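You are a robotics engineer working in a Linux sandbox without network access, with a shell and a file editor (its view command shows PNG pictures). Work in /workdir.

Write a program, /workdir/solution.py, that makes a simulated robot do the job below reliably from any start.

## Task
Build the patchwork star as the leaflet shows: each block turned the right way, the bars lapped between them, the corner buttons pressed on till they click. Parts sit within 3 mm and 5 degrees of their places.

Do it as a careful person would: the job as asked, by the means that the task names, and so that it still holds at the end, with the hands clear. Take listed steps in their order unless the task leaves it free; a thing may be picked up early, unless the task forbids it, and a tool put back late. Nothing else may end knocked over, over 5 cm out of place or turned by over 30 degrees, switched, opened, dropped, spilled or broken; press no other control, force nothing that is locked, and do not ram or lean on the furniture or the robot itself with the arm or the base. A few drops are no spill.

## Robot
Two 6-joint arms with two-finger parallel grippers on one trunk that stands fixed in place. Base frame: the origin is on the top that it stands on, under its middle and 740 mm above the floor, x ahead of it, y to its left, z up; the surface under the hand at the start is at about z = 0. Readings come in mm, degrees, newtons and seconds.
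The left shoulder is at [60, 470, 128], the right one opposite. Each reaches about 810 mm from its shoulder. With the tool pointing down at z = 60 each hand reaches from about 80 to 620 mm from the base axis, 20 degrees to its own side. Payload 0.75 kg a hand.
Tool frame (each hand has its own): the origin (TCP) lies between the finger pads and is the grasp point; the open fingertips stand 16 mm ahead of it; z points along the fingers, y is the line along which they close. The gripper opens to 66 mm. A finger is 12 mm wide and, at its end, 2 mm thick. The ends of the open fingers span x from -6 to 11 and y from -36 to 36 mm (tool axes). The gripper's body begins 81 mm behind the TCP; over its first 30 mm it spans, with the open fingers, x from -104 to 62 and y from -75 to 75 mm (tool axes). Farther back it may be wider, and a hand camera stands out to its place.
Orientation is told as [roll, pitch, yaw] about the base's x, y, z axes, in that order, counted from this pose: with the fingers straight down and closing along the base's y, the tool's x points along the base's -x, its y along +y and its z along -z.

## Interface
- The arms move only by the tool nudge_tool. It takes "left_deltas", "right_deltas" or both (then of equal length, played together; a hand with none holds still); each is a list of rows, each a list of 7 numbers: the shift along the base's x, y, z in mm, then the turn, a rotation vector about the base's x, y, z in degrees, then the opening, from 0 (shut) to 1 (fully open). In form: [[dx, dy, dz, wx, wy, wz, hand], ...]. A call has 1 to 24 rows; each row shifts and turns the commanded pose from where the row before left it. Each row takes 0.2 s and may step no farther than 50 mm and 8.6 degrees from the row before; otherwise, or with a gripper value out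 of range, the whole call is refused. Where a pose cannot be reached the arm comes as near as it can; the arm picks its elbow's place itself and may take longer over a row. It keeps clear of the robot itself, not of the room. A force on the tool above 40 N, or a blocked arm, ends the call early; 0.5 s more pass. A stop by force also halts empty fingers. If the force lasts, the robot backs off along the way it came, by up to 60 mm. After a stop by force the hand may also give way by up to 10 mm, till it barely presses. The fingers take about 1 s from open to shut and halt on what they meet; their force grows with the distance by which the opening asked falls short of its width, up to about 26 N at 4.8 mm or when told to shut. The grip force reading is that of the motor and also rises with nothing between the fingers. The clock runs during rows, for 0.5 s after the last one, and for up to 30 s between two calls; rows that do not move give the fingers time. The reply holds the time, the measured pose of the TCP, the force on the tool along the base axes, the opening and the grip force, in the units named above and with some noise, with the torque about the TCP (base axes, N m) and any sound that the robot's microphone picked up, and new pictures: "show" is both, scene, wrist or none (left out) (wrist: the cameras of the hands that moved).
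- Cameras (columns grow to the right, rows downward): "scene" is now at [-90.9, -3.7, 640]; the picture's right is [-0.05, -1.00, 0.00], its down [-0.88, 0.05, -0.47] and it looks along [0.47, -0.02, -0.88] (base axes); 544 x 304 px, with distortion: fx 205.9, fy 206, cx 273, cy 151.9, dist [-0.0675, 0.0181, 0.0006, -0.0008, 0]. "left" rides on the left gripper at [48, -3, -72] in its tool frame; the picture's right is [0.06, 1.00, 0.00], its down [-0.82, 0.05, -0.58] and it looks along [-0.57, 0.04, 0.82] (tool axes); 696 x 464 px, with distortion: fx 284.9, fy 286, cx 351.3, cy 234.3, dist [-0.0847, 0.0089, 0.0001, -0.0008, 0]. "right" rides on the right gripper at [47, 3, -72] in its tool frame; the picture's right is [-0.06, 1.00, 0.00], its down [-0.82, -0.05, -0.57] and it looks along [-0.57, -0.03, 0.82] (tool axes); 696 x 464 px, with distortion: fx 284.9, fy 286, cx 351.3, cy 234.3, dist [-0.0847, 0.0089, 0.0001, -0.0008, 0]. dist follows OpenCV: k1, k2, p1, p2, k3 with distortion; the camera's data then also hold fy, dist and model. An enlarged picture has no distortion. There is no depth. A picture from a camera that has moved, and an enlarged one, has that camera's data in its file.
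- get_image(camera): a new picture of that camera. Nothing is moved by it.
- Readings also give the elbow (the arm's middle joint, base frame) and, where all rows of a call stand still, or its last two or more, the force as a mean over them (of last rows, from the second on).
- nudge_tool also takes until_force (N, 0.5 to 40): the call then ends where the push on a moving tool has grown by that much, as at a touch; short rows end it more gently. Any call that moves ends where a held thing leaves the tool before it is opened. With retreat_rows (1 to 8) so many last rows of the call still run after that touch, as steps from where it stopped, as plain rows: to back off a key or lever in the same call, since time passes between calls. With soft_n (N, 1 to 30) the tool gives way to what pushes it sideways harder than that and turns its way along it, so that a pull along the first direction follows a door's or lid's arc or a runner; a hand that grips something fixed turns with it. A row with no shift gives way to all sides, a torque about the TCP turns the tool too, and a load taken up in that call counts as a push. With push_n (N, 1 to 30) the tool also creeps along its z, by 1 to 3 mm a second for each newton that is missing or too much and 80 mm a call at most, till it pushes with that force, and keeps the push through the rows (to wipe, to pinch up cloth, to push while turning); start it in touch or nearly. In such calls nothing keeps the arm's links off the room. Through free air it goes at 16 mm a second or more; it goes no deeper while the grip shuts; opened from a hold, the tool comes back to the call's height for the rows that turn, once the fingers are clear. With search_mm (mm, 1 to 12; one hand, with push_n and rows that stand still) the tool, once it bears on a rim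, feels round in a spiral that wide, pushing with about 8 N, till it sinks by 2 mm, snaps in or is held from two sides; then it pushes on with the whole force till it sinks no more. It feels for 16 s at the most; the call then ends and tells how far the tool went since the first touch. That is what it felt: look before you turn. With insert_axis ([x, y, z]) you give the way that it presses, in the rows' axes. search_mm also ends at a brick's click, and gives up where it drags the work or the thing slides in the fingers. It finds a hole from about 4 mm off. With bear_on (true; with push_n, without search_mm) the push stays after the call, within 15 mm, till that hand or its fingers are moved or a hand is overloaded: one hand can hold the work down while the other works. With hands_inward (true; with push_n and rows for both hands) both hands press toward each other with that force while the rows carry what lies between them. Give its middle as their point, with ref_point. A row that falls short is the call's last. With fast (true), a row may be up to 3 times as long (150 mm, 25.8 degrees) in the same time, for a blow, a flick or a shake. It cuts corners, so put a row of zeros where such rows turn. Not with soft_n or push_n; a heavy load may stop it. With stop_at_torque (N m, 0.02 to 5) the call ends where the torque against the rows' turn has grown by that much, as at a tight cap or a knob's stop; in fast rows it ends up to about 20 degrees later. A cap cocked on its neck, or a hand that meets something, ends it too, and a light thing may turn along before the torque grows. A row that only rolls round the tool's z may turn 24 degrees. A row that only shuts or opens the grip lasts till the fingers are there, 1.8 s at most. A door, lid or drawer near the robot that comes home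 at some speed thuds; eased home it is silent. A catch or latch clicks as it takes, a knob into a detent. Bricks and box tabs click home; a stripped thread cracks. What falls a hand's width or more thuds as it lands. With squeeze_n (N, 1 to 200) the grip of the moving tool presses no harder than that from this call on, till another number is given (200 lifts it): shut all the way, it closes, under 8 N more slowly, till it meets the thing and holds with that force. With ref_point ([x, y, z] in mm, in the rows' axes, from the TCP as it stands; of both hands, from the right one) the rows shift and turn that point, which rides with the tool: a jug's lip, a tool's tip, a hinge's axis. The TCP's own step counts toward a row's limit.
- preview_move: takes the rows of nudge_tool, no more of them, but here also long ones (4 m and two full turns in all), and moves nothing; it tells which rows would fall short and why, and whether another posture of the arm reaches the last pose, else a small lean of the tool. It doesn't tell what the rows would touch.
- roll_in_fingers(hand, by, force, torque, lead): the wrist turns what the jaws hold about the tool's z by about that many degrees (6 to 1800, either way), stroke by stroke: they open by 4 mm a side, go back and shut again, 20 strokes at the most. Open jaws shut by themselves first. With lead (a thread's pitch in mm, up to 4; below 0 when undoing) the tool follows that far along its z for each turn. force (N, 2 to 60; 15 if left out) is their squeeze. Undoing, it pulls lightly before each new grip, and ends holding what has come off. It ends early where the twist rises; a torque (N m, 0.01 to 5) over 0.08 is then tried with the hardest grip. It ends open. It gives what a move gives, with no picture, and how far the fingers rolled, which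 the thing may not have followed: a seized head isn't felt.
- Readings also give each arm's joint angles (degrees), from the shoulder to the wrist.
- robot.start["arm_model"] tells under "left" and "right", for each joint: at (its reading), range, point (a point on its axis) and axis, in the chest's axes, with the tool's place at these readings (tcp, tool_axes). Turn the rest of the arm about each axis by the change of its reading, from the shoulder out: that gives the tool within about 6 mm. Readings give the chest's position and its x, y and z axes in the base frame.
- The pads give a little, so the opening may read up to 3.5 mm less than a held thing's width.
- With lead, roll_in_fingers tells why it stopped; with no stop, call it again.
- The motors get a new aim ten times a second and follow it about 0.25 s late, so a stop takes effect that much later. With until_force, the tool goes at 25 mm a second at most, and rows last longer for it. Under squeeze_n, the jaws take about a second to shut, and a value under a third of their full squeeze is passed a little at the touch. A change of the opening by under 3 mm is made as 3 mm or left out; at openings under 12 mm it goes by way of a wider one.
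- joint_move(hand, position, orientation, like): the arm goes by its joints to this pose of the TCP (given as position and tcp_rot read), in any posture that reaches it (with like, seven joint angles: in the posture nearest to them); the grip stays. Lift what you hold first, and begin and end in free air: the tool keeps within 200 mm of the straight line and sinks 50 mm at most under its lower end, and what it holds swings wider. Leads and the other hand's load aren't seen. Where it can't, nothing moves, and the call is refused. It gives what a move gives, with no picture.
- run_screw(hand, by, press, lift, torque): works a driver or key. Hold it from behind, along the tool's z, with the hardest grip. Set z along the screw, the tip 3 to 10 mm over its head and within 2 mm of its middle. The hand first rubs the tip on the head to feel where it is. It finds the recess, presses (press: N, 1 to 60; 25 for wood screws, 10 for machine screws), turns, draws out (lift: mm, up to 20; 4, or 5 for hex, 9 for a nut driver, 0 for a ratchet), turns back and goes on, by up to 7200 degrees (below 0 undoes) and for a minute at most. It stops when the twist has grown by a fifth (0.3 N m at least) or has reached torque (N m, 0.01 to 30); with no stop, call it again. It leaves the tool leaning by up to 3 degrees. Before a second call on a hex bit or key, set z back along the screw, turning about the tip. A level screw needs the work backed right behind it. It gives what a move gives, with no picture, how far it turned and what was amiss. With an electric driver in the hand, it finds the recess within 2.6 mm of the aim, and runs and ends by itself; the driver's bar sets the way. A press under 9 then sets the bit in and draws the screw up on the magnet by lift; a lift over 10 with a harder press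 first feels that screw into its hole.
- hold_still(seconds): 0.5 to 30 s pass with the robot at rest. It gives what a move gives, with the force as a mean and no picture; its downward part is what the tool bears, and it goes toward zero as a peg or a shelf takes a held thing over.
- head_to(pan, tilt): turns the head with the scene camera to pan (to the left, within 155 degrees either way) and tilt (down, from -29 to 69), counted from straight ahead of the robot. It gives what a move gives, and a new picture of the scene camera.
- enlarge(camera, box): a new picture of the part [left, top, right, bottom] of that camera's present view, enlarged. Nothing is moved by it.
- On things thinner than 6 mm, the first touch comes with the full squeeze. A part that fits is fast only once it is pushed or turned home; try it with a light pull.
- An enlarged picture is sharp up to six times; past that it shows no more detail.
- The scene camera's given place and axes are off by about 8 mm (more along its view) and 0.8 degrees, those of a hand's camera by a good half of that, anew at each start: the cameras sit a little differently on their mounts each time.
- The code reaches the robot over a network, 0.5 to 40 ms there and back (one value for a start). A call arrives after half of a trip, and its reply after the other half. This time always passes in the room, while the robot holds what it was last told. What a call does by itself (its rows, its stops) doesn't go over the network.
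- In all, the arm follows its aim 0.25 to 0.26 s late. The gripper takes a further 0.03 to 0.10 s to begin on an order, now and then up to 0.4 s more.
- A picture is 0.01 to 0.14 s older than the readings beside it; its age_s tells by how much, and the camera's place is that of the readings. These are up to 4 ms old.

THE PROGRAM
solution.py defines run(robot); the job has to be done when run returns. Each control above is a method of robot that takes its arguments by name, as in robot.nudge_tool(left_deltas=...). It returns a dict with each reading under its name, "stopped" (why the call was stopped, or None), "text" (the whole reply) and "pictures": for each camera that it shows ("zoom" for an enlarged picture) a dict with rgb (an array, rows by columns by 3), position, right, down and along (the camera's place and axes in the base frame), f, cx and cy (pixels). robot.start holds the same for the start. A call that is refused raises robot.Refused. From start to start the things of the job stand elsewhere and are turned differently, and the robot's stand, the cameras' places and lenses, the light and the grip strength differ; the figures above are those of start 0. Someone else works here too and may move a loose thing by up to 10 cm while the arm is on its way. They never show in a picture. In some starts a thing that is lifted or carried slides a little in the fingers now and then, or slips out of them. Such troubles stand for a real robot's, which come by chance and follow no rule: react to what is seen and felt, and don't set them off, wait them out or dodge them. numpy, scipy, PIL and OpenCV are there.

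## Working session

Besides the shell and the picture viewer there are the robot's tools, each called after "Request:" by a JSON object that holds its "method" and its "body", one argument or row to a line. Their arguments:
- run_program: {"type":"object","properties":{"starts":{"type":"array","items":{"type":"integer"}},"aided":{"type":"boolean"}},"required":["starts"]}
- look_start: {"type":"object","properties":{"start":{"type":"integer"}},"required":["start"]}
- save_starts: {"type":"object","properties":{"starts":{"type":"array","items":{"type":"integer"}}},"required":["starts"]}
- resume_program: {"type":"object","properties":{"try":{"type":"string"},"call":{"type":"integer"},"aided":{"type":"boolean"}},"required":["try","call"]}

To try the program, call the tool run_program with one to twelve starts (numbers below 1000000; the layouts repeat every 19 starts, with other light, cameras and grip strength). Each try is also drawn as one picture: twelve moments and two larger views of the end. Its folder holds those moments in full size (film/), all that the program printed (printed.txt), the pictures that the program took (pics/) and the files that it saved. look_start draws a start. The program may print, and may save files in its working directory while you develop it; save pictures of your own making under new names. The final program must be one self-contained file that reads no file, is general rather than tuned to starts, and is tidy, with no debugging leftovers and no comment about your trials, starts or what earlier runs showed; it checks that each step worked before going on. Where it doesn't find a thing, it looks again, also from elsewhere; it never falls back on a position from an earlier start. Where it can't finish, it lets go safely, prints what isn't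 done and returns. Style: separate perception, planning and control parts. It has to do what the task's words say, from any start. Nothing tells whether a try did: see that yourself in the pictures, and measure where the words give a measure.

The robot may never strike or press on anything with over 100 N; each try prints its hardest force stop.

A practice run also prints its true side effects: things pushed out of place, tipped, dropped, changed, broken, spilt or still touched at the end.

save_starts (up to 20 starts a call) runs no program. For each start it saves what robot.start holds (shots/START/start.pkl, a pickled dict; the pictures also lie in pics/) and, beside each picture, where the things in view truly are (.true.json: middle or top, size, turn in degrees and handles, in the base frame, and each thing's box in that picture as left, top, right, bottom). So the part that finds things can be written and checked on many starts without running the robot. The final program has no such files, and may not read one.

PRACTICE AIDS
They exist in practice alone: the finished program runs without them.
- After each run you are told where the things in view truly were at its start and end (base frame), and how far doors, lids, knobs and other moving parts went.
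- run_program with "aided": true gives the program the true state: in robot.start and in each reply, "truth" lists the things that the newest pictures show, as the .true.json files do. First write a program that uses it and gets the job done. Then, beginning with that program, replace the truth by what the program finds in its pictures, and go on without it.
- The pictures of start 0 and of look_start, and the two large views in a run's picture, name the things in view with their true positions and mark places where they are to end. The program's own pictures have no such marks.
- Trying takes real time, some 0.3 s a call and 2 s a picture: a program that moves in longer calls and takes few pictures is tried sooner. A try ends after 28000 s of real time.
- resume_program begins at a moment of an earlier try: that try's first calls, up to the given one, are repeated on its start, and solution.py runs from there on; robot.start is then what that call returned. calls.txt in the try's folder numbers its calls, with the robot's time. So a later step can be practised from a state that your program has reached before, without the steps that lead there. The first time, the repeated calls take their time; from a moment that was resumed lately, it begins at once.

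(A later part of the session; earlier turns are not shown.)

View /workdir/tmp/a.png

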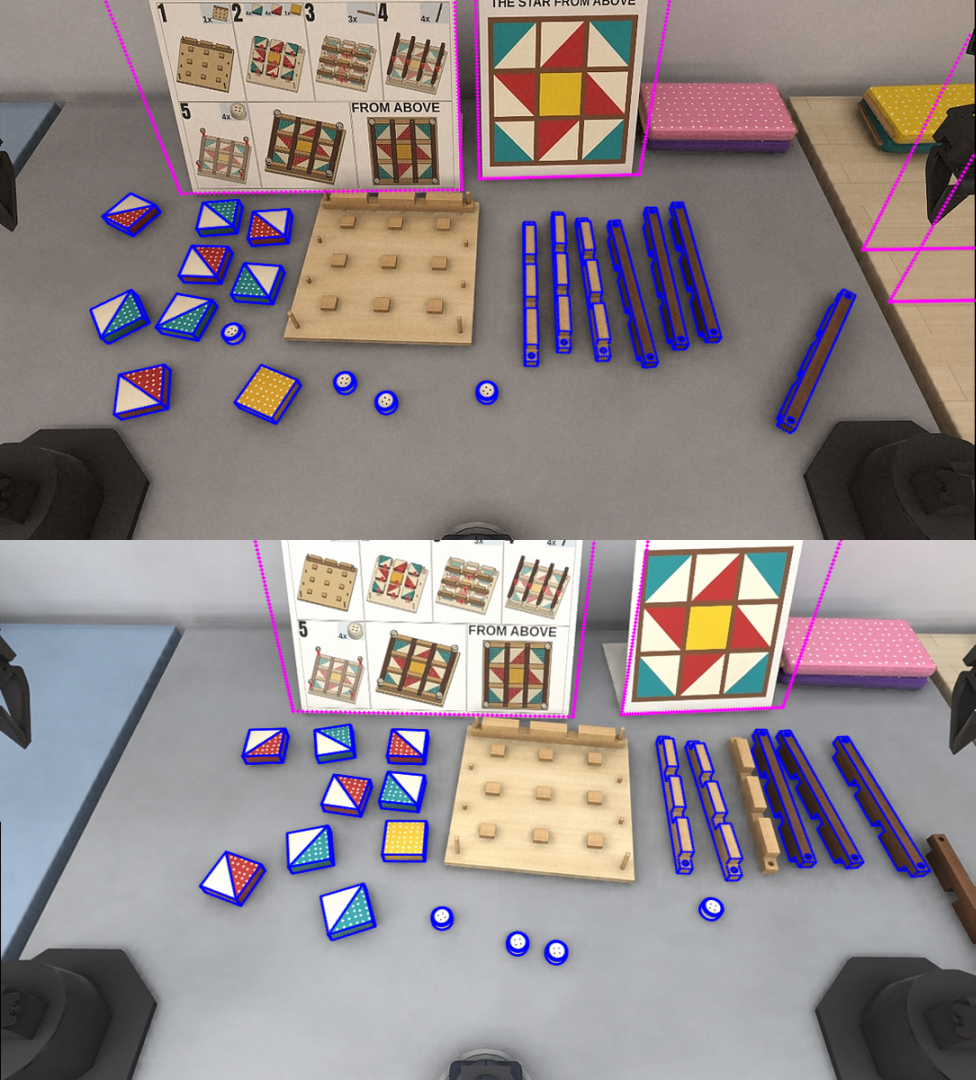

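```bash
cd /workdir && ls -la . src dev tmp runs | head -120 && wc -l src/*.py
```

```text
.:
total 116
drwxr-xr-x  9 agent agent  4096 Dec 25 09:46 .
drwxr-xr-x 22 root  root   4096 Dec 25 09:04 ..
drwxr-xr-x  2 agent agent  4096 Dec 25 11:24 dev
drwxr-xr-x  2 agent agent  4096 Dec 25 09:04 pics
drwxr-xr-x 46 agent agent  4096 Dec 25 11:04 runs
drwxr-xr-x 21 agent agent  4096 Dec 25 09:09 shots
-rw-r--r--  1 agent agent 77015 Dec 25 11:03 solution.py
drwxr-xr-x  2 agent agent  4096 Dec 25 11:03 src
drwxr-xr-x  3 agent agent  4096 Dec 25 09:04 start0
drwxr-xr-x  2 agent agent  4096 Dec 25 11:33 tmp

dev:
total 96
drwxr-xr-x 2 agent agent 4096 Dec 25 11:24 .
drwxr-xr-x 9 agent agent 4096 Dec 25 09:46 ..
-rw-r--r-- 1 agent agent 1145 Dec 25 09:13 e1.py
-rw-r--r-- 1 agent agent 1282 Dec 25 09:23 e2.py
-rw-r--r-- 1 agent agent 2016 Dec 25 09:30 e3.py
-rw-r--r-- 1 agent agent 3567 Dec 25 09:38 e4.py
-rw-r--r-- 1 agent agent 4263 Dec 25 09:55 e5.py
-rw-r--r-- 1 agent agent  808 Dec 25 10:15 e6.py
-rw-r--r-- 1 agent agent 3088 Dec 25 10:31 e7.py
-rw-r--r-- 1 agent agent 5036 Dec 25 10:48 e8.py
-rw-r--r-- 1 agent agent 1109 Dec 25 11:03 e9.py
-rw-r--r-- 1 agent agent 1246 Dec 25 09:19 kin.py
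-rw-r--r-- 1 agent agent 3957 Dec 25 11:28 lib.py
-rw-r--r-- 1 agent agent  929 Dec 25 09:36 mont.py
-rw-r--r-- 1 agent agent  217 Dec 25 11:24 ov.py
-rw-r--r-- 1 agent agent 1233 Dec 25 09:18 plot.py
-rw-r--r-- 1 agent agent 1652 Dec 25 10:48 rec.py
-rw-r--r-- 1 agent agent 6943 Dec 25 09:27 trk.py
-rw-r--r-- 1 agent agent 1774 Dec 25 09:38 x2.py
-rw-r--r-- 1 agent agent 5088 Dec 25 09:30 xlib.py

runs:
total 184
drwxr-xr-x 46 agent agent 4096 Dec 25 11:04 .
drwxr-xr-x  9 agent agent 4096 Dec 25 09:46 ..
drwxr-xr-x  3 agent agent 4096 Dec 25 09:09 002_start1
drwxr-xr-x  4 agent agent 4096 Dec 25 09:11 003_start0
drwxr-xr-x  4 agent agent 4096 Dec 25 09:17 004_start0
drwxr-xr-x  4 agent agent 4096 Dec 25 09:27 005_start0
drwxr-xr-x  4 agent agent 4096 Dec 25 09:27 005_start1
drwxr-xr-x  4 agent agent 4096 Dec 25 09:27 005_start10
drwxr-xr-x  4 agent agent 4096 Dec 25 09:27 005_start7
drwxr-xr-x  4 agent agent 4096 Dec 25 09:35 006_start0
drwxr-xr-x  4 agent agent 4096 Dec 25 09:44 007_start0
drwxr-xr-x  4 agent agent 4096 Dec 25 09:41 007_start1
drwxr-xr-x  4 agent agent 4096 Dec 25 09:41 007_start7
drwxr-xr-x  4 agent agent 4096 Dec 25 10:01 008_start0
drwxr-xr-x  4 agent agent 4096 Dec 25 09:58 008_start1
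drwxr-xr-x  4 agent agent 4096 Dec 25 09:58 008_start2
drwxr-xr-x  4 agent agent 4096 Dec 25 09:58 008_start3
drwxr-xr-x  4 agent agent 4096 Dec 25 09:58 008_start4
drwxr-xr-x  4 agent agent 4096 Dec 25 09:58 008_start5
drwxr-xr-x  4 agent agent 4096 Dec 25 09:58 008_start6
drwxr-xr-x  4 agent agent 4096 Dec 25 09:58 008_start7
drwxr-xr-x  4 agent agent 4096 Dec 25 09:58 008_start8
drwxr-xr-x  4 agent agent 4096 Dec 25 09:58 008_start9
drwxr-xr-x  4 agent agent 4096 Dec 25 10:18 009_start0
drwxr-xr-x  4 agent agent 4096 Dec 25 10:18 009_start1
drwxr-xr-x  4 agent agent 4096 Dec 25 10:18 009_start2
drwxr-xr-x  4 agent agent 4096 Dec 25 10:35 010_start0
drwxr-xr-x  4 agent agent 4096 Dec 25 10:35 010_start1
drwxr-xr-x  4 agent agent 4096 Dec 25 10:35 010_start10
drwxr-xr-x  4 agent agent 4096 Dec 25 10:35 010_start11
drwxr-xr-x  4 agent agent 4096 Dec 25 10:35 010_start12
drwxr-xr-x  4 agent agent 4096 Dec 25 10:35 010_start13
drwxr-xr-x  4 agent agent 4096 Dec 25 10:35 010_start14
drwxr-xr-x  4 agent agent 4096 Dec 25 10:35 010_start15
drwxr-xr-x  4 agent agent 4096 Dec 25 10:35 010_start16
drwxr-xr-x  4 agent agent 4096 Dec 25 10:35 010_start17
drwxr-xr-x  4 agent agent 4096 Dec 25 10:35 010_start18
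drwxr-xr-x  4 agent agent 4096 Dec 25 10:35 010_start5
drwxr-xr-x  4 agent agent 4096 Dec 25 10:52 011_start0
drwxr-xr-x  4 agent agent 4096 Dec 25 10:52 011_start1
drwxr-xr-x  4 agent agent 4096 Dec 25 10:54 011_start12
drwxr-xr-x  4 agent agent 4096 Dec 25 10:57 011_start5
drwxr-xr-x  4 agent agent 4096 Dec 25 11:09 012_start0
drwxr-xr-x  4 agent agent 4096 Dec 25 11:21 012_start1
drwxr-xr-x  4 agent agent 4096 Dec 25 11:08 012_start12
drwxr-xr-x  4 agent agent 4096 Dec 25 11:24 012_start5

src:
total 104
drwxr-xr-x 2 agent agent  4096 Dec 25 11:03 .
drwxr-xr-x 9 agent agent  4096 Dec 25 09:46 ..
-rw-r--r-- 1 agent agent   467 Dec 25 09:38 00_head.py
-rw-r--r-- 1 agent agent  8893 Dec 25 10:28 10_geom.py
-rw-r--r-- 1 agent agent 13355 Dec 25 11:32 20_models.py
-rw-r--r-- 1 agent agent  7936 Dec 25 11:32 30_vision.py
-rw-r--r-- 1 agent agent  8509 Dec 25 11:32 35_find.py
-rw-r--r-- 1 agent agent  2007 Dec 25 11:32 37_track.py
-rw-r--r-- 1 agent agent  2916 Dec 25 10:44 40_calibrate.py
-rw-r--r-- 1 agent agent 10927 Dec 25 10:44 50_plan.py
-rw-r--r-- 1 agent agent  6182 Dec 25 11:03 60_arm.py
-rw-r--r-- 1 agent agent  5804 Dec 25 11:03 70_workshop.py
-rw-r--r-- 1 agent agent  7906 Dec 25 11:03 80_handle.py

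tmp:
total 8908
drwxr-xr-x 2 agent agent    4096 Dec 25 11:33 .
drwxr-xr-x 9 agent agent    4096 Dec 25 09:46 ..
-rw-r--r-- 1 agent agent 1565544 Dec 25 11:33 a.png
-rw-r--r-- 1 agent agent    1051 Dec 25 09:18 an1.py
-rw-r--r-- 1 agent agent     798 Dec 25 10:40 an10.py
-rw-r--r-- 1 agent agent    1063 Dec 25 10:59 an11.py
-rw-r--r-- 1 agent agent     697 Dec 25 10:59 an12.py
-rw-r--r-- 1 agent agent     757 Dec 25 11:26 an13.py
-rw-r--r-- 1 agent agent     538 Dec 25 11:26 an14.py
-rw-r--r-- 1 agent agent     770 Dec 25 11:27 an15.py
-rw-r--r-- 1 agent agent     582 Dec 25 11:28 an16.py
-rw-r--r-- 1 agent agent    1033 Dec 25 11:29 an17.py
-rw-r--r-- 1 agent agent    2650 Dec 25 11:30 an18.py
-rw-r--r-- 1 agent agent     317 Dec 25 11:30 an19.py
-rw-r--r-- 1 agent agent     858 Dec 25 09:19 an2.py
-rw-r--r-- 1 agent agent    2290 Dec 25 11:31 an20.py
   13 src/00_head.py
  211 src/10_geom.py
  258 src/20_models.py
  149 src/30_vision.py
  177 src/35_find.py
   40 src/37_track.py
   61 src/40_calibrate.py
  219 src/50_plan.py
  130 src/60_arm.py
  115 src/70_workshop.py
  174 src/80_handle.py
 1547 total
```

```bash
cd /workdir && cat src/00_head.py src/10_geom.py src/20_models.py
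```

```text
"""Builds the patchwork star: nine blocks, three light bars, four dark bars and four buttons.

Parts of this file: geometry, models of the parts, perception, planning, control, and the job itself.
Lengths are in mm and angles in degrees; poses are 4 x 4 matrices.
"""
import itertools
from dataclasses import dataclass, field

import cv2
import numpy as np
from scipy.optimize import least_squares, linear_sum_assignment
from scipy.spatial.transform import Rotation

# ======================================================================================
# Geometry
# ======================================================================================

HANDS = ("left", "right")
UP = np.array([0.0, 0.0, 1.0])
FINGERS_DOWN = np.diag([-1.0, 1.0, -1.0])


def rotation(vector):
    return cv2.Rodrigues(np.radians(np.asarray(vector, float)))[0]


def rotation_vector(matrix):
    return Rotation.from_matrix(matrix).as_rotvec(degrees=True)


def pose(position=(0, 0, 0), matrix=None):
    result = np.eye(4)
    result[:3, 3] = position
    if matrix is not None:
        result[:3, :3] = matrix
    return result


def level_pose(x, y, z=0.0, yaw=0.0):
    return pose((x, y, z), rotation((0, 0, yaw)))


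def tool_pose(position, yaw, lean):
    """Fingers down and turned by yaw; a positive lean brings the hand's camera over the fingertips."""
    return pose(position, rotation((0, 0, yaw)) @ rotation((0, lean, 0)) @ FINGERS_DOWN)


def inverse(transform):
    back = transform[:3, :3].T
    return pose(-back @ transform[:3, 3], back)


def carry(transform, points):
    return np.asarray(points, float) @ transform[:3, :3].T + transform[:3, 3]


def twist_pose(twist):
    return pose(twist[:3], rotation(twist[3:]))


def pose_twist(transform):
    return np.r_[transform[:3, 3], rotation_vector(transform[:3, :3])]


def shifted(transform, shift):
    return pose(shift) @ transform


def wrap(angle, period=360.0):
    return (angle + period / 2) % period - period / 2


def yaw_of(transform):
    return float(np.degrees(np.arctan2(transform[1, 0], transform[0, 0])))


def tilt_of(transform):
    return float(np.degrees(np.arccos(np.clip(transform[2, 2], -1, 1))))


def nearest_rotation(matrix):
    left, _, right = np.linalg.svd(matrix)
    return left @ right


def camera_pose(data):
    return pose(data["position"], nearest_rotation(np.c_[data["right"], data["down"], data["along"]]))


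class Kinematics:
    """Closed-form model of one arm; q holds waist, shoulder, elbow and the three wrist joints."""

    JOINTS = [0, 1, 3, 4, 5, 6]

    def __init__(self, start, hand):
        model = start["arm_model"][hand]
        points = np.array(model["point"], float)
        self.sign = np.sign(model["axis"][0][2])
        self.shoulder = points[1] + np.round(start["chest position"])
        self.limits = np.array(model["range"], float)[self.JOINTS]
        upper = points[3] - points[1]
        self.upper = np.linalg.norm(upper)
        self.fore = np.linalg.norm(points[5] - points[3])
        self.hand = np.linalg.norm(np.array(model["tcp"]) - points[5])
        azimuth = np.radians(self.sign * model["at"][0])
        outward = upper[:2] @ [np.cos(azimuth), np.sin(azimuth)]
        self.bend = np.degrees(np.arctan2(outward, upper[2])) - model["at"][1]

    def chain(self, q):
        """Returns the elbow, the wrist's middle, the tool's pose and the six joint axes."""
        waist = rotation((0, 0, self.sign * q[0]))
        elbow = self.shoulder + self.upper * (waist @ rotation((0, q[1] + self.bend, 0)))[:, 2]
        forearm = waist @ rotation((0, q[1] + q[2], 0)) @ rotation((0, 0, self.sign * q[3]))
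        wrist = elbow + self.fore * forearm[:, 2]
        tool = forearm @ rotation((0, q[4], 0)) @ rotation((0, 0, self.sign * q[5]))
        axes = np.array([self.sign * UP, waist[:, 1], waist[:, 1],
                         self.sign * forearm[:, 2], forearm[:, 1], self.sign * tool[:, 2]])
        return elbow, wrist, pose(wrist + self.hand * tool[:, 2], tool), axes

    def forward(self, q):
        return self.chain(q)[2]

    def load(self, q):
        """Rough torque, in N m, that the arm's weight puts on each joint."""
        elbow, wrist, tool, axes = self.chain(q)
        on_wrist = 0.8 * (carry(tool, (-10, 0, -100)) - wrist)
        on_elbow = on_wrist + 1.45 * (wrist - elbow)
        on_shoulder = on_elbow + 2.2 * (elbow - self.shoulder)
        levers = np.array([on_shoulder, on_shoulder, on_elbow, on_wrist, on_wrist, on_wrist])
        return 9.81e-3 * (levers[:, 0] * axes[:, 1] - levers[:, 1] * axes[:, 0])

    def solve(self, tool):
        """Joint angles with the elbow up and the wrist bent downward, or None out of reach."""
        x, y, z = tool[:3, 3] - self.hand * tool[:3, 2] - self.shoulder
        reach = np.sqrt(x * x + y * y + z * z)
        cosine = (reach ** 2 - self.upper ** 2 - self.fore ** 2) / (2 * self.upper * self.fore)
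        if abs(cosine) >= 1:
            return None
        knee = np.arccos(cosine)
        upper = np.arctan2(np.hypot(x, y), z) - np.arctan2(self.fore * np.sin(knee), self.upper + self.fore * cosine)
        azimuth, upper, knee = np.degrees([np.arctan2(y, x), upper, knee])
        w = (rotation((0, 0, azimuth)) @ rotation((0, upper + knee, 0))).T @ tool[:3, :3]
        roll, pitch, spin = np.degrees([np.arctan2(w[1, 2], w[0, 2]), np.arccos(np.clip(w[2, 2], -1, 1)),
                                        np.arctan2(w[2, 1], -w[2, 0])])
        return np.array([self.sign * azimuth, upper - self.bend, knee + self.bend,
                         self.sign * roll, pitch, self.sign * spin])

    def jacobian(self, q, point):
        """Shift of a point that rides on the tool, and the tool's turn, for one degree of each joint."""
        elbow, wrist, _, axes = self.chain(q)
        levers = point - np.array([self.shoulder, self.shoulder, elbow, wrist, wrist, wrist])
        return np.c_[np.radians(np.cross(axes, levers)), axes].T

    def margin(self, q):
        """Degrees left to the nearest joint limit, stretched elbow or straight wrist."""
        if q is None:
            return -np.inf
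        return min((q - self.limits[:, 0]).min(), (self.limits[:, 1] - q).min(),
                   q[2] - self.bend - 12, q[4] - 10, 100 - abs(q[3]))

    def read(self, reply, hand):
        """Joint angles, finer than their own readings, from all readings of the arm together."""
        angles = np.array(reply[hand + "_joint angles"], float)[self.JOINTS]
        turn = Rotation.from_euler("xyz", reply[hand + "_tcp_rot"], degrees=True).as_matrix() @ FINGERS_DOWN

        def misfit(q):
            elbow, _, tool, _ = self.chain(q)
            return np.r_[tool[:3, 3] - reply[hand + "_position"], 0.7 * (elbow - reply[hand + "_elbow"]),
                         2 * rotation_vector(tool[:3, :3] @ turn.T), 2 * (q - angles)]

        here = misfit(angles)
        slopes = np.array([misfit(angles + step) - here for step in np.eye(6) * 0.01]).T / 0.01
        return angles - np.linalg.lstsq(slopes, here, rcond=None)[0]

    def route(self, q_from, q_to, fractions):
        """Joint angles on a way that swings the wrist round the shoulder and keeps a held thing level."""
        ends = [self.chain(q) for q in (q_from, q_to)]
        polar = [np.array([np.hypot(*(wrist - self.shoulder)[:2]), np.radians(self.sign * q[0]), wrist[2]])
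                 for (_, wrist, _, _), q in zip(ends, (q_from, q_to))]
        first, last = (tool[:3, :3] for _, _, tool, _ in ends)
        rough = self.sign * ((q_to[0] - q_from[0]) - (q_to[5] - q_from[5]))
        exact = np.degrees(np.arctan2(last[1, 1], last[0, 1]) - np.arctan2(first[1, 1], first[0, 1]))
        yaw = rough + wrap(exact - rough)
        rest = rotation_vector(first.T @ rotation((0, 0, -yaw)) @ last)
        way = []
        for t in fractions:
            radius, azimuth, height = polar[0] + t * (polar[1] - polar[0])
            turn = rotation((0, 0, yaw * t)) @ first @ rotation(rest * t)
            wrist = np.r_[self.shoulder[:2] + radius * np.array([np.cos(azimuth), np.sin(azimuth)]), height]
            way.append(self.solve(pose(wrist + self.hand * turn[:, 2], turn)))
        return way



class ArmModel:
    """Where one hand and its camera truly are for given joint readings.

    errors holds six joint offsets, six joint flexes per N m of load, and the twist of the camera's mount.
    """

    SPREAD = np.array([3] * 6 + [0.01, 0.1, 0.3, 0.7, 0.5, 0.3] + [4, 4, 7, 0.4, 0.4, 0.4])

    def __init__(self, start, hand):
        self.kinematics = Kinematics(start, hand)
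        rated_tool = self.kinematics.forward(self.kinematics.read(start, hand))
        self.rated_mount = inverse(rated_tool) @ camera_pose(start["pictures"][hand])
        self.errors = np.zeros(len(self.SPREAD))

    @property
    def mount(self):
        return self.rated_mount @ twist_pose(self.errors[12:])

    def true_angles(self, q):
        return q + self.errors[:6] + self.errors[6:12] * self.kinematics.load(q + self.errors[:6])

    def readings(self, angles):
        """The joint readings at which the joints truly stand at these angles."""
        q = angles - self.errors[:6]
        for _ in range(2):
            q = q + angles - self.true_angles(q)
        return q

    def tool(self, q):
        return self.kinematics.forward(self.true_angles(q))

# ======================================================================================
# Models of the parts and of the finished star
# ======================================================================================

PITCH = 71.0
PLATE = 12.0
STUD = 8.0
BLOCK_HALF, BLOCK_HEIGHT = 27.0, 18.0
BAR_HALF_LENGTH, BAR_HALF_WIDTH, BAR_HEIGHT, LAP = 114.5, 8.0, 28.0, 14.0
BUTTON_RADIUS, BUTTON_HEIGHT, CHAMFER = 12.0, 14.0, 1.5
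PIN_RADIUS, HOLE_RADIUS = 2.9, 3.6
SHORT_PIN_TOP, TALL_PIN_TOP = PLATE + 11.5, PLATE + 36.5
RIM = 1.5 * PITCH


class Shape:
    """A union of boxes and upright cylinders, with sample points along its edges and markings.

    A box is (low corner, high corner), a cylinder (x, y, radius, bottom, top), a ring (x, y, radius, z)
    and a line (one end, other end). Outer edges are rounded with the given radius.
    """

    def __init__(self, boxes=(), cylinders=(), rings=(), lines=(), rounding=0.0, step=3.0):
        self.boxes = np.array(boxes, float).reshape(-1, 2, 3)
        self.cylinders = np.array(cylinders, float).reshape(-1, 5)
        self.rounding = rounding
        corners = np.vstack([self.boxes.reshape(-1, 3)] + [[(x - r, y - r, bottom), (x + r, y + r, top)]
                                                           for x, y, r, bottom, top in self.cylinders])
        self.low, self.high = corners.min(0), corners.max(0)
        edges = [edge for box in self.boxes for edge in self._box_edges(box, step)]
        for x, y, radius, bottom, top in self.cylinders:
            edges += self._circle(x, y, radius, top, UP, step) + self._circle(x, y, radius, bottom, -UP, step)
        for x, y, radius, z in rings:
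            edges += self._circle(x, y, radius, z, 0 * UP, step)
        for first, last in np.array(lines, float).reshape(-1, 2, 3):
            length = np.linalg.norm(last - first)
            edges += [(point, (last - first) / length, 0 * UP, 0 * UP)
                      for point in np.linspace(first, last, int(length / step))]
        self.points, self.tangents, self.faces_a, self.faces_b = np.array(edges).transpose(1, 0, 2)

    def _box_edges(self, box, step):
        for axis in range(3):
            along, a, b = np.roll(np.eye(3), -axis, axis=0)
            count = max(1, int(np.ptp(box[:, axis]) / step))
            places = box[0, axis] + (np.arange(count) + 0.5) / count * np.ptp(box[:, axis])
            for i, j in itertools.product((0, 1), repeat=2):
                points = places[:, None] * along + a * box[i] + b * box[j]
                filled = sum(self._in_boxes(points + 0.05 * (u * a + v * b)).astype(int)
                             for u in (-1, 1) for v in (-1, 1))
                for point in points[filled == 1]:
                    yield point, along, (2 * i - 1) * a, (2 * j - 1) * b

    @staticmethod
    def _circle(x, y, radius, z, face, step):
        angles = np.linspace(0, 2 * np.pi, max(12, int(2 * np.pi * radius / step)), endpoint=False)
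        spokes = np.c_[np.cos(angles), np.sin(angles), 0 * angles]
        return [(radius * spoke + (x, y, z), np.cross(UP, spoke), abs(face[2]) * spoke, face) for spoke in spokes]

    def _in_boxes(self, points):
        return ((points[:, None] > self.boxes[:, 0]) & (points[:, None] < self.boxes[:, 1])).all(2).any(1)

    def outline(self, eye):
        """Points of the edges that face the eye, where they appear from there, and their tangents."""
        a = ((eye - self.points) * self.faces_a).sum(1, keepdims=True)
        b = ((eye - self.points) * self.faces_b).sum(1, keepdims=True)
        bulge = np.where(a * b < 0, abs(b) * self.faces_a + abs(a) * self.faces_b, self.faces_a + self.faces_b)
        bulge /= np.linalg.norm(bulge, axis=1, keepdims=True) + 1e-9
        points = [self.points + self.rounding * (bulge - self.faces_a - self.faces_b)]
        sharp, tangents = [self.points], [self.tangents]
        for x, y, radius, bottom, top in self.cylinders:
            toward = eye[:2] - (x, y)
            opening = np.arccos(min(1.0, radius / (np.linalg.norm(toward) + 1e-9)))
            heights = np.linspace(bottom, top, 8)[1:-1, None] * UP
            for angle in np.arctan2(toward[1], toward[0]) + np.array([-opening, opening]):
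                flank = heights + (x + radius * np.cos(angle), y + radius * np.sin(angle), 0)
                points, sharp, tangents = points + [flank], sharp + [flank], tangents + [np.tile(UP, (6, 1))]
        facing = ~self.hides(eye, np.vstack(sharp))
        return np.vstack(points)[facing], np.vstack(tangents)[facing]

    def hides(self, eye, points, shrink=0.1):
        """Tells for each point whether the shape stands between it and the eye."""
        rays = points - eye
        rays = np.where(abs(rays) < 1e-9, 1e-9, rays)
        hidden = np.zeros(len(points), bool)
        for low, high in self.boxes:
            a, b = (low + shrink - eye) / rays, (high - shrink - eye) / rays
            enter, leave = np.minimum(a, b).max(1), np.maximum(a, b).min(1)
            hidden |= (enter < leave) & (enter < 1) & (leave > 0)
        for x, y, radius, bottom, top in self.cylinders:
            origin = eye[:2] - (x, y)
            square, linear = (rays[:, :2] ** 2).sum(1), rays[:, :2] @ origin
            root = np.sqrt(np.maximum(linear ** 2 - square * (origin @ origin - (radius - shrink) ** 2), 0))
            a, b = (bottom + shrink - eye[2]) / rays[:, 2], (top - shrink - eye[2]) / rays[:, 2]
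            enter = np.maximum((-linear - root) / square, np.minimum(a, b))
            leave = np.minimum((-linear + root) / square, np.maximum(a, b))
            hidden |= (enter < leave) & (enter < 1) & (leave > 0)
        return hidden

    def distance(self, points):
        """Distance of each point from the shape; below zero inside."""
        excess = [np.maximum(low - points, points - high) for low, high in self.boxes]
        excess += [np.c_[np.linalg.norm(points[:, :2] - (x, y), axis=1) - radius,
                         np.maximum(bottom - points[:, 2], points[:, 2] - top)]
                   for x, y, radius, bottom, top in self.cylinders]
        return np.min([np.linalg.norm(np.maximum(e, 0), axis=1) + np.minimum(e.max(1), 0) for e in excess], axis=0)


def slab(x, y, half_x, half_y, bottom, top):
    return (x - half_x, y - half_y, bottom), (x + half_x, y + half_y, top)


def bar_boxes(y, bottom, notches_up):
    beam, teeth = (bottom, bottom + LAP) if notches_up else (bottom + LAP, bottom)
    return ([slab(0, y, BAR_HALF_LENGTH, BAR_HALF_WIDTH, beam, beam + LAP)]
            + [slab(i * PITCH, y, BLOCK_HALF, BAR_HALF_WIDTH, teeth, teeth + LAP) for i in (-1, 0, 1)])


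def board_shape():
    """The board's fixed bar runs along its x axis, on its +y side."""
    studs = [slab(i * PITCH, j * PITCH, 10, 10, PLATE, PLATE + STUD) for i in (-1, 0, 1) for j in (-1, 0, 1)]
    pins = [(i * RIM, j * PITCH / 2, PIN_RADIUS, PLATE - 1, SHORT_PIN_TOP) for i in (-1, 1) for j in (-1, 1)]
    pins += [(i * RIM, j * RIM, PIN_RADIUS, PLATE - 1 + LAP * (j > 0), TALL_PIN_TOP) for i in (-1, 1) for j in (-1, 1)]
    return Shape([slab(0, 0, 122, 122, 3, PLATE)] + studs + bar_boxes(RIM, PLATE, True), pins, rounding=0.7)


def block_shape(split):
    """The coloured half of a split block points to its corner at +x, +y."""
    end = BLOCK_HALF - 3
    return Shape([slab(0, 0, BLOCK_HALF, BLOCK_HALF, 0, BLOCK_HEIGHT)], rounding=2.2, step=2.0,
                 lines=[((-end, end, BLOCK_HEIGHT), (end, -end, BLOCK_HEIGHT))] * split)


def bar_shape(notches_up):
    holes = [(i * RIM, 0, HOLE_RADIUS, LAP if notches_up else BAR_HEIGHT) for i in (-1, 1)]
    return Shape(bar_boxes(0, 0, notches_up), rings=holes, rounding=0.8)


def button_shape():
    return Shape(cylinders=[(0, 0, BUTTON_RADIUS, 0.5, BUTTON_HEIGHT - CHAMFER)],
                 rings=[(0, 0, BUTTON_RADIUS - CHAMFER, BUTTON_HEIGHT)], step=1.5)


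# Colours as (log red/green, log blue/green, log brightness) against the grey table, with their tolerances.
COLOURS = {
    "grey": ((0.0, 0.0, -0.15), (0.035, 0.04, 0.22)),
    "black": ((0.0, 0.0, -1.15), (0.05, 0.06, 0.3)),
    "white": ((0.0, -0.02, 0.36), (0.035, 0.04, 0.1)),
    "cream": ((0.04, -0.1, 0.36), (0.035, 0.05, 0.16)),
    "board": ((0.11, -0.23, 0.22), (0.035, 0.045, 0.3)),
    "light": ((0.18, -0.31, 0.0), (0.035, 0.045, 0.3)),
    "dark": ((0.3, -0.25, -0.7), (0.07, 0.07, 0.28)),
    "red": ((0.8, -0.06, -0.5), (0.22, 0.06, 0.35)),
    "teal": ((-0.65, 0.0, -0.4), (0.22, 0.06, 0.35)),
    "yellow": ((0.21, -0.9, -0.15), (0.05, 0.2, 0.35)),
}
PALE = ("white", "cream")


def colour_bits(*names):
    return sum(1 << list(COLOURS).index(name) for name in set(names))


def lattice(xs, ys, zs):
    return np.stack(np.meshgrid(xs, ys, zs, indexing="ij"), axis=-1).reshape(-1, 3).astype(float)


class Kind:
    """A sort of part: its shape, the turn after which it looks the same, and the colours it shows.

    probes are points inside it, paint the colours that show there, and halo points on the table around it.
    """

    def __init__(self, name, family, shape, half_size, height, symmetry, colours):
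        self.name, self.family, self.shape, self.symmetry = name, family, shape, symmetry
        self.half_size, self.height = np.array(half_size, float), height
        self.colours = colour_bits(*colours)
        xs, ys = (np.linspace(3 - half, half - 3, int(np.clip(half / 2.7, 2, 14 if family == "bar" else 8)))
                  for half in half_size)
        probes = lattice(xs, ys, (4, LAP - 1, LAP + 1, height - 1) if family == "bar" else (4, height - 2))
        self.probes = probes[shape.distance(probes) < 0]
        self.paint = np.full(len(self.probes), self.colours)
        if symmetry == 360:
            top, across = self.probes[:, 2] > height / 2, self.probes[:, :2].sum(1)
            self.paint[top & (across > 3)] = colour_bits(colours[0])
            self.paint[top & (across < -3)] = colour_bits(*PALE)
        if family == "board":
            self.paint[(abs(self.probes[:, :2]) < RIM).all(1)] = ~colour_bits("grey", "black")
        around = lattice(*(np.linspace(-half - 10, half + 10, int(np.clip(half / 5, 4, 12))) for half in half_size), [0])
        self.halo = around[(abs(around[:, :2]) > self.half_size + 9).any(1)]


BLOCK_SIZE, BAR_SIZE = (BLOCK_HALF, BLOCK_HALF), (BAR_HALF_LENGTH, BAR_HALF_WIDTH)
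TEAL = Kind("teal block", "block", block_shape(True), BLOCK_SIZE, BLOCK_HEIGHT, 360, ("teal", *PALE))
RED = Kind("red block", "block", block_shape(True), BLOCK_SIZE, BLOCK_HEIGHT, 360, ("red", *PALE))
YELLOW = Kind("yellow block", "block", block_shape(False), BLOCK_SIZE, BLOCK_HEIGHT, 90, ("yellow",))
LIGHT = Kind("light bar", "bar", bar_shape(True), BAR_SIZE, BAR_HEIGHT, 180, ("light",))
DARK = Kind("dark bar", "bar", bar_shape(False), BAR_SIZE, BAR_HEIGHT, 180, ("dark",))
BUTTON = Kind("button", "button", button_shape(), (BUTTON_RADIUS, BUTTON_RADIUS), BUTTON_HEIGHT, 1, PALE)
BOARD = Kind("board", "board", board_shape(), (122, 122), PLATE, 90, ("board", "light", "dark"))


@dataclass(eq=False)
class Slot:
    """A place of the finished star: the leaflet's step that fills it, and its pose on the board.

    entry is how far over its seat the part first meets the stud, pins or blocks that guide it.
    """

    step: int
    kind: Kind
    local: np.ndarray
    entry: float
    filled: bool = False


def star_slots():
    """The star of the leaflet: teal corners pointing outward, and a red pinwheel round a yellow middle."""
    pin = TALL_PIN_TOP - PLATE
    slots = [Slot(2, YELLOW, level_pose(0, 0, PLATE), STUD), Slot(3, LIGHT, level_pose(0, -RIM, PLATE), pin)]
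    for quarter in (level_pose(0, 0, 0, yaw) for yaw in (0, 90, 180, 270)):
        slots += [Slot(2, TEAL, quarter @ level_pose(PITCH, PITCH, PLATE), STUD),
                  Slot(2, RED, quarter @ level_pose(0, PITCH, PLATE, -90), STUD),
                  Slot(5, BUTTON, quarter @ level_pose(RIM, RIM, PLATE + BAR_HEIGHT), pin - BAR_HEIGHT)]
    for side in (-1, 1):
        slots += [Slot(3, LIGHT, level_pose(0, side * PITCH / 2, PLATE), BLOCK_HEIGHT),
                  Slot(4, DARK, level_pose(side * PITCH / 2, 0, PLATE, 90), BLOCK_HEIGHT),
                  Slot(4, DARK, level_pose(side * RIM, 0, PLATE, 90), pin - LAP)]
    return sorted(slots, key=lambda slot: slot.step)


@dataclass(eq=False)
class Part:
    kind: Kind
    place: np.ndarray


@dataclass
class World:
    """What is known of the table: the board, its slots, the loose parts and what stands in the way."""

    board: np.ndarray = None
    slots: list = field(default_factory=star_slots)
    parts: list = field(default_factory=list)
    fixtures: list = field(default_factory=list)

    def assembly(self):
        """The board and the parts that sit on it, each as (shape, pose on the board)."""
        return [(BOARD.shape, np.eye(4))] + [(slot.kind.shape, slot.local) for slot in self.slots if slot.filled]

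    def bodies(self, without=None):
        """Everything on the table as (shape, pose)."""
        built = [] if self.board is None else [(shape, self.board @ local) for shape, local in self.assembly()]
        return (built + self.fixtures
                + [(part.kind.shape, part.place) for part in self.parts if part is not without])

    def open_slots(self):
        return [slot for slot in self.slots if not slot.filled]
```

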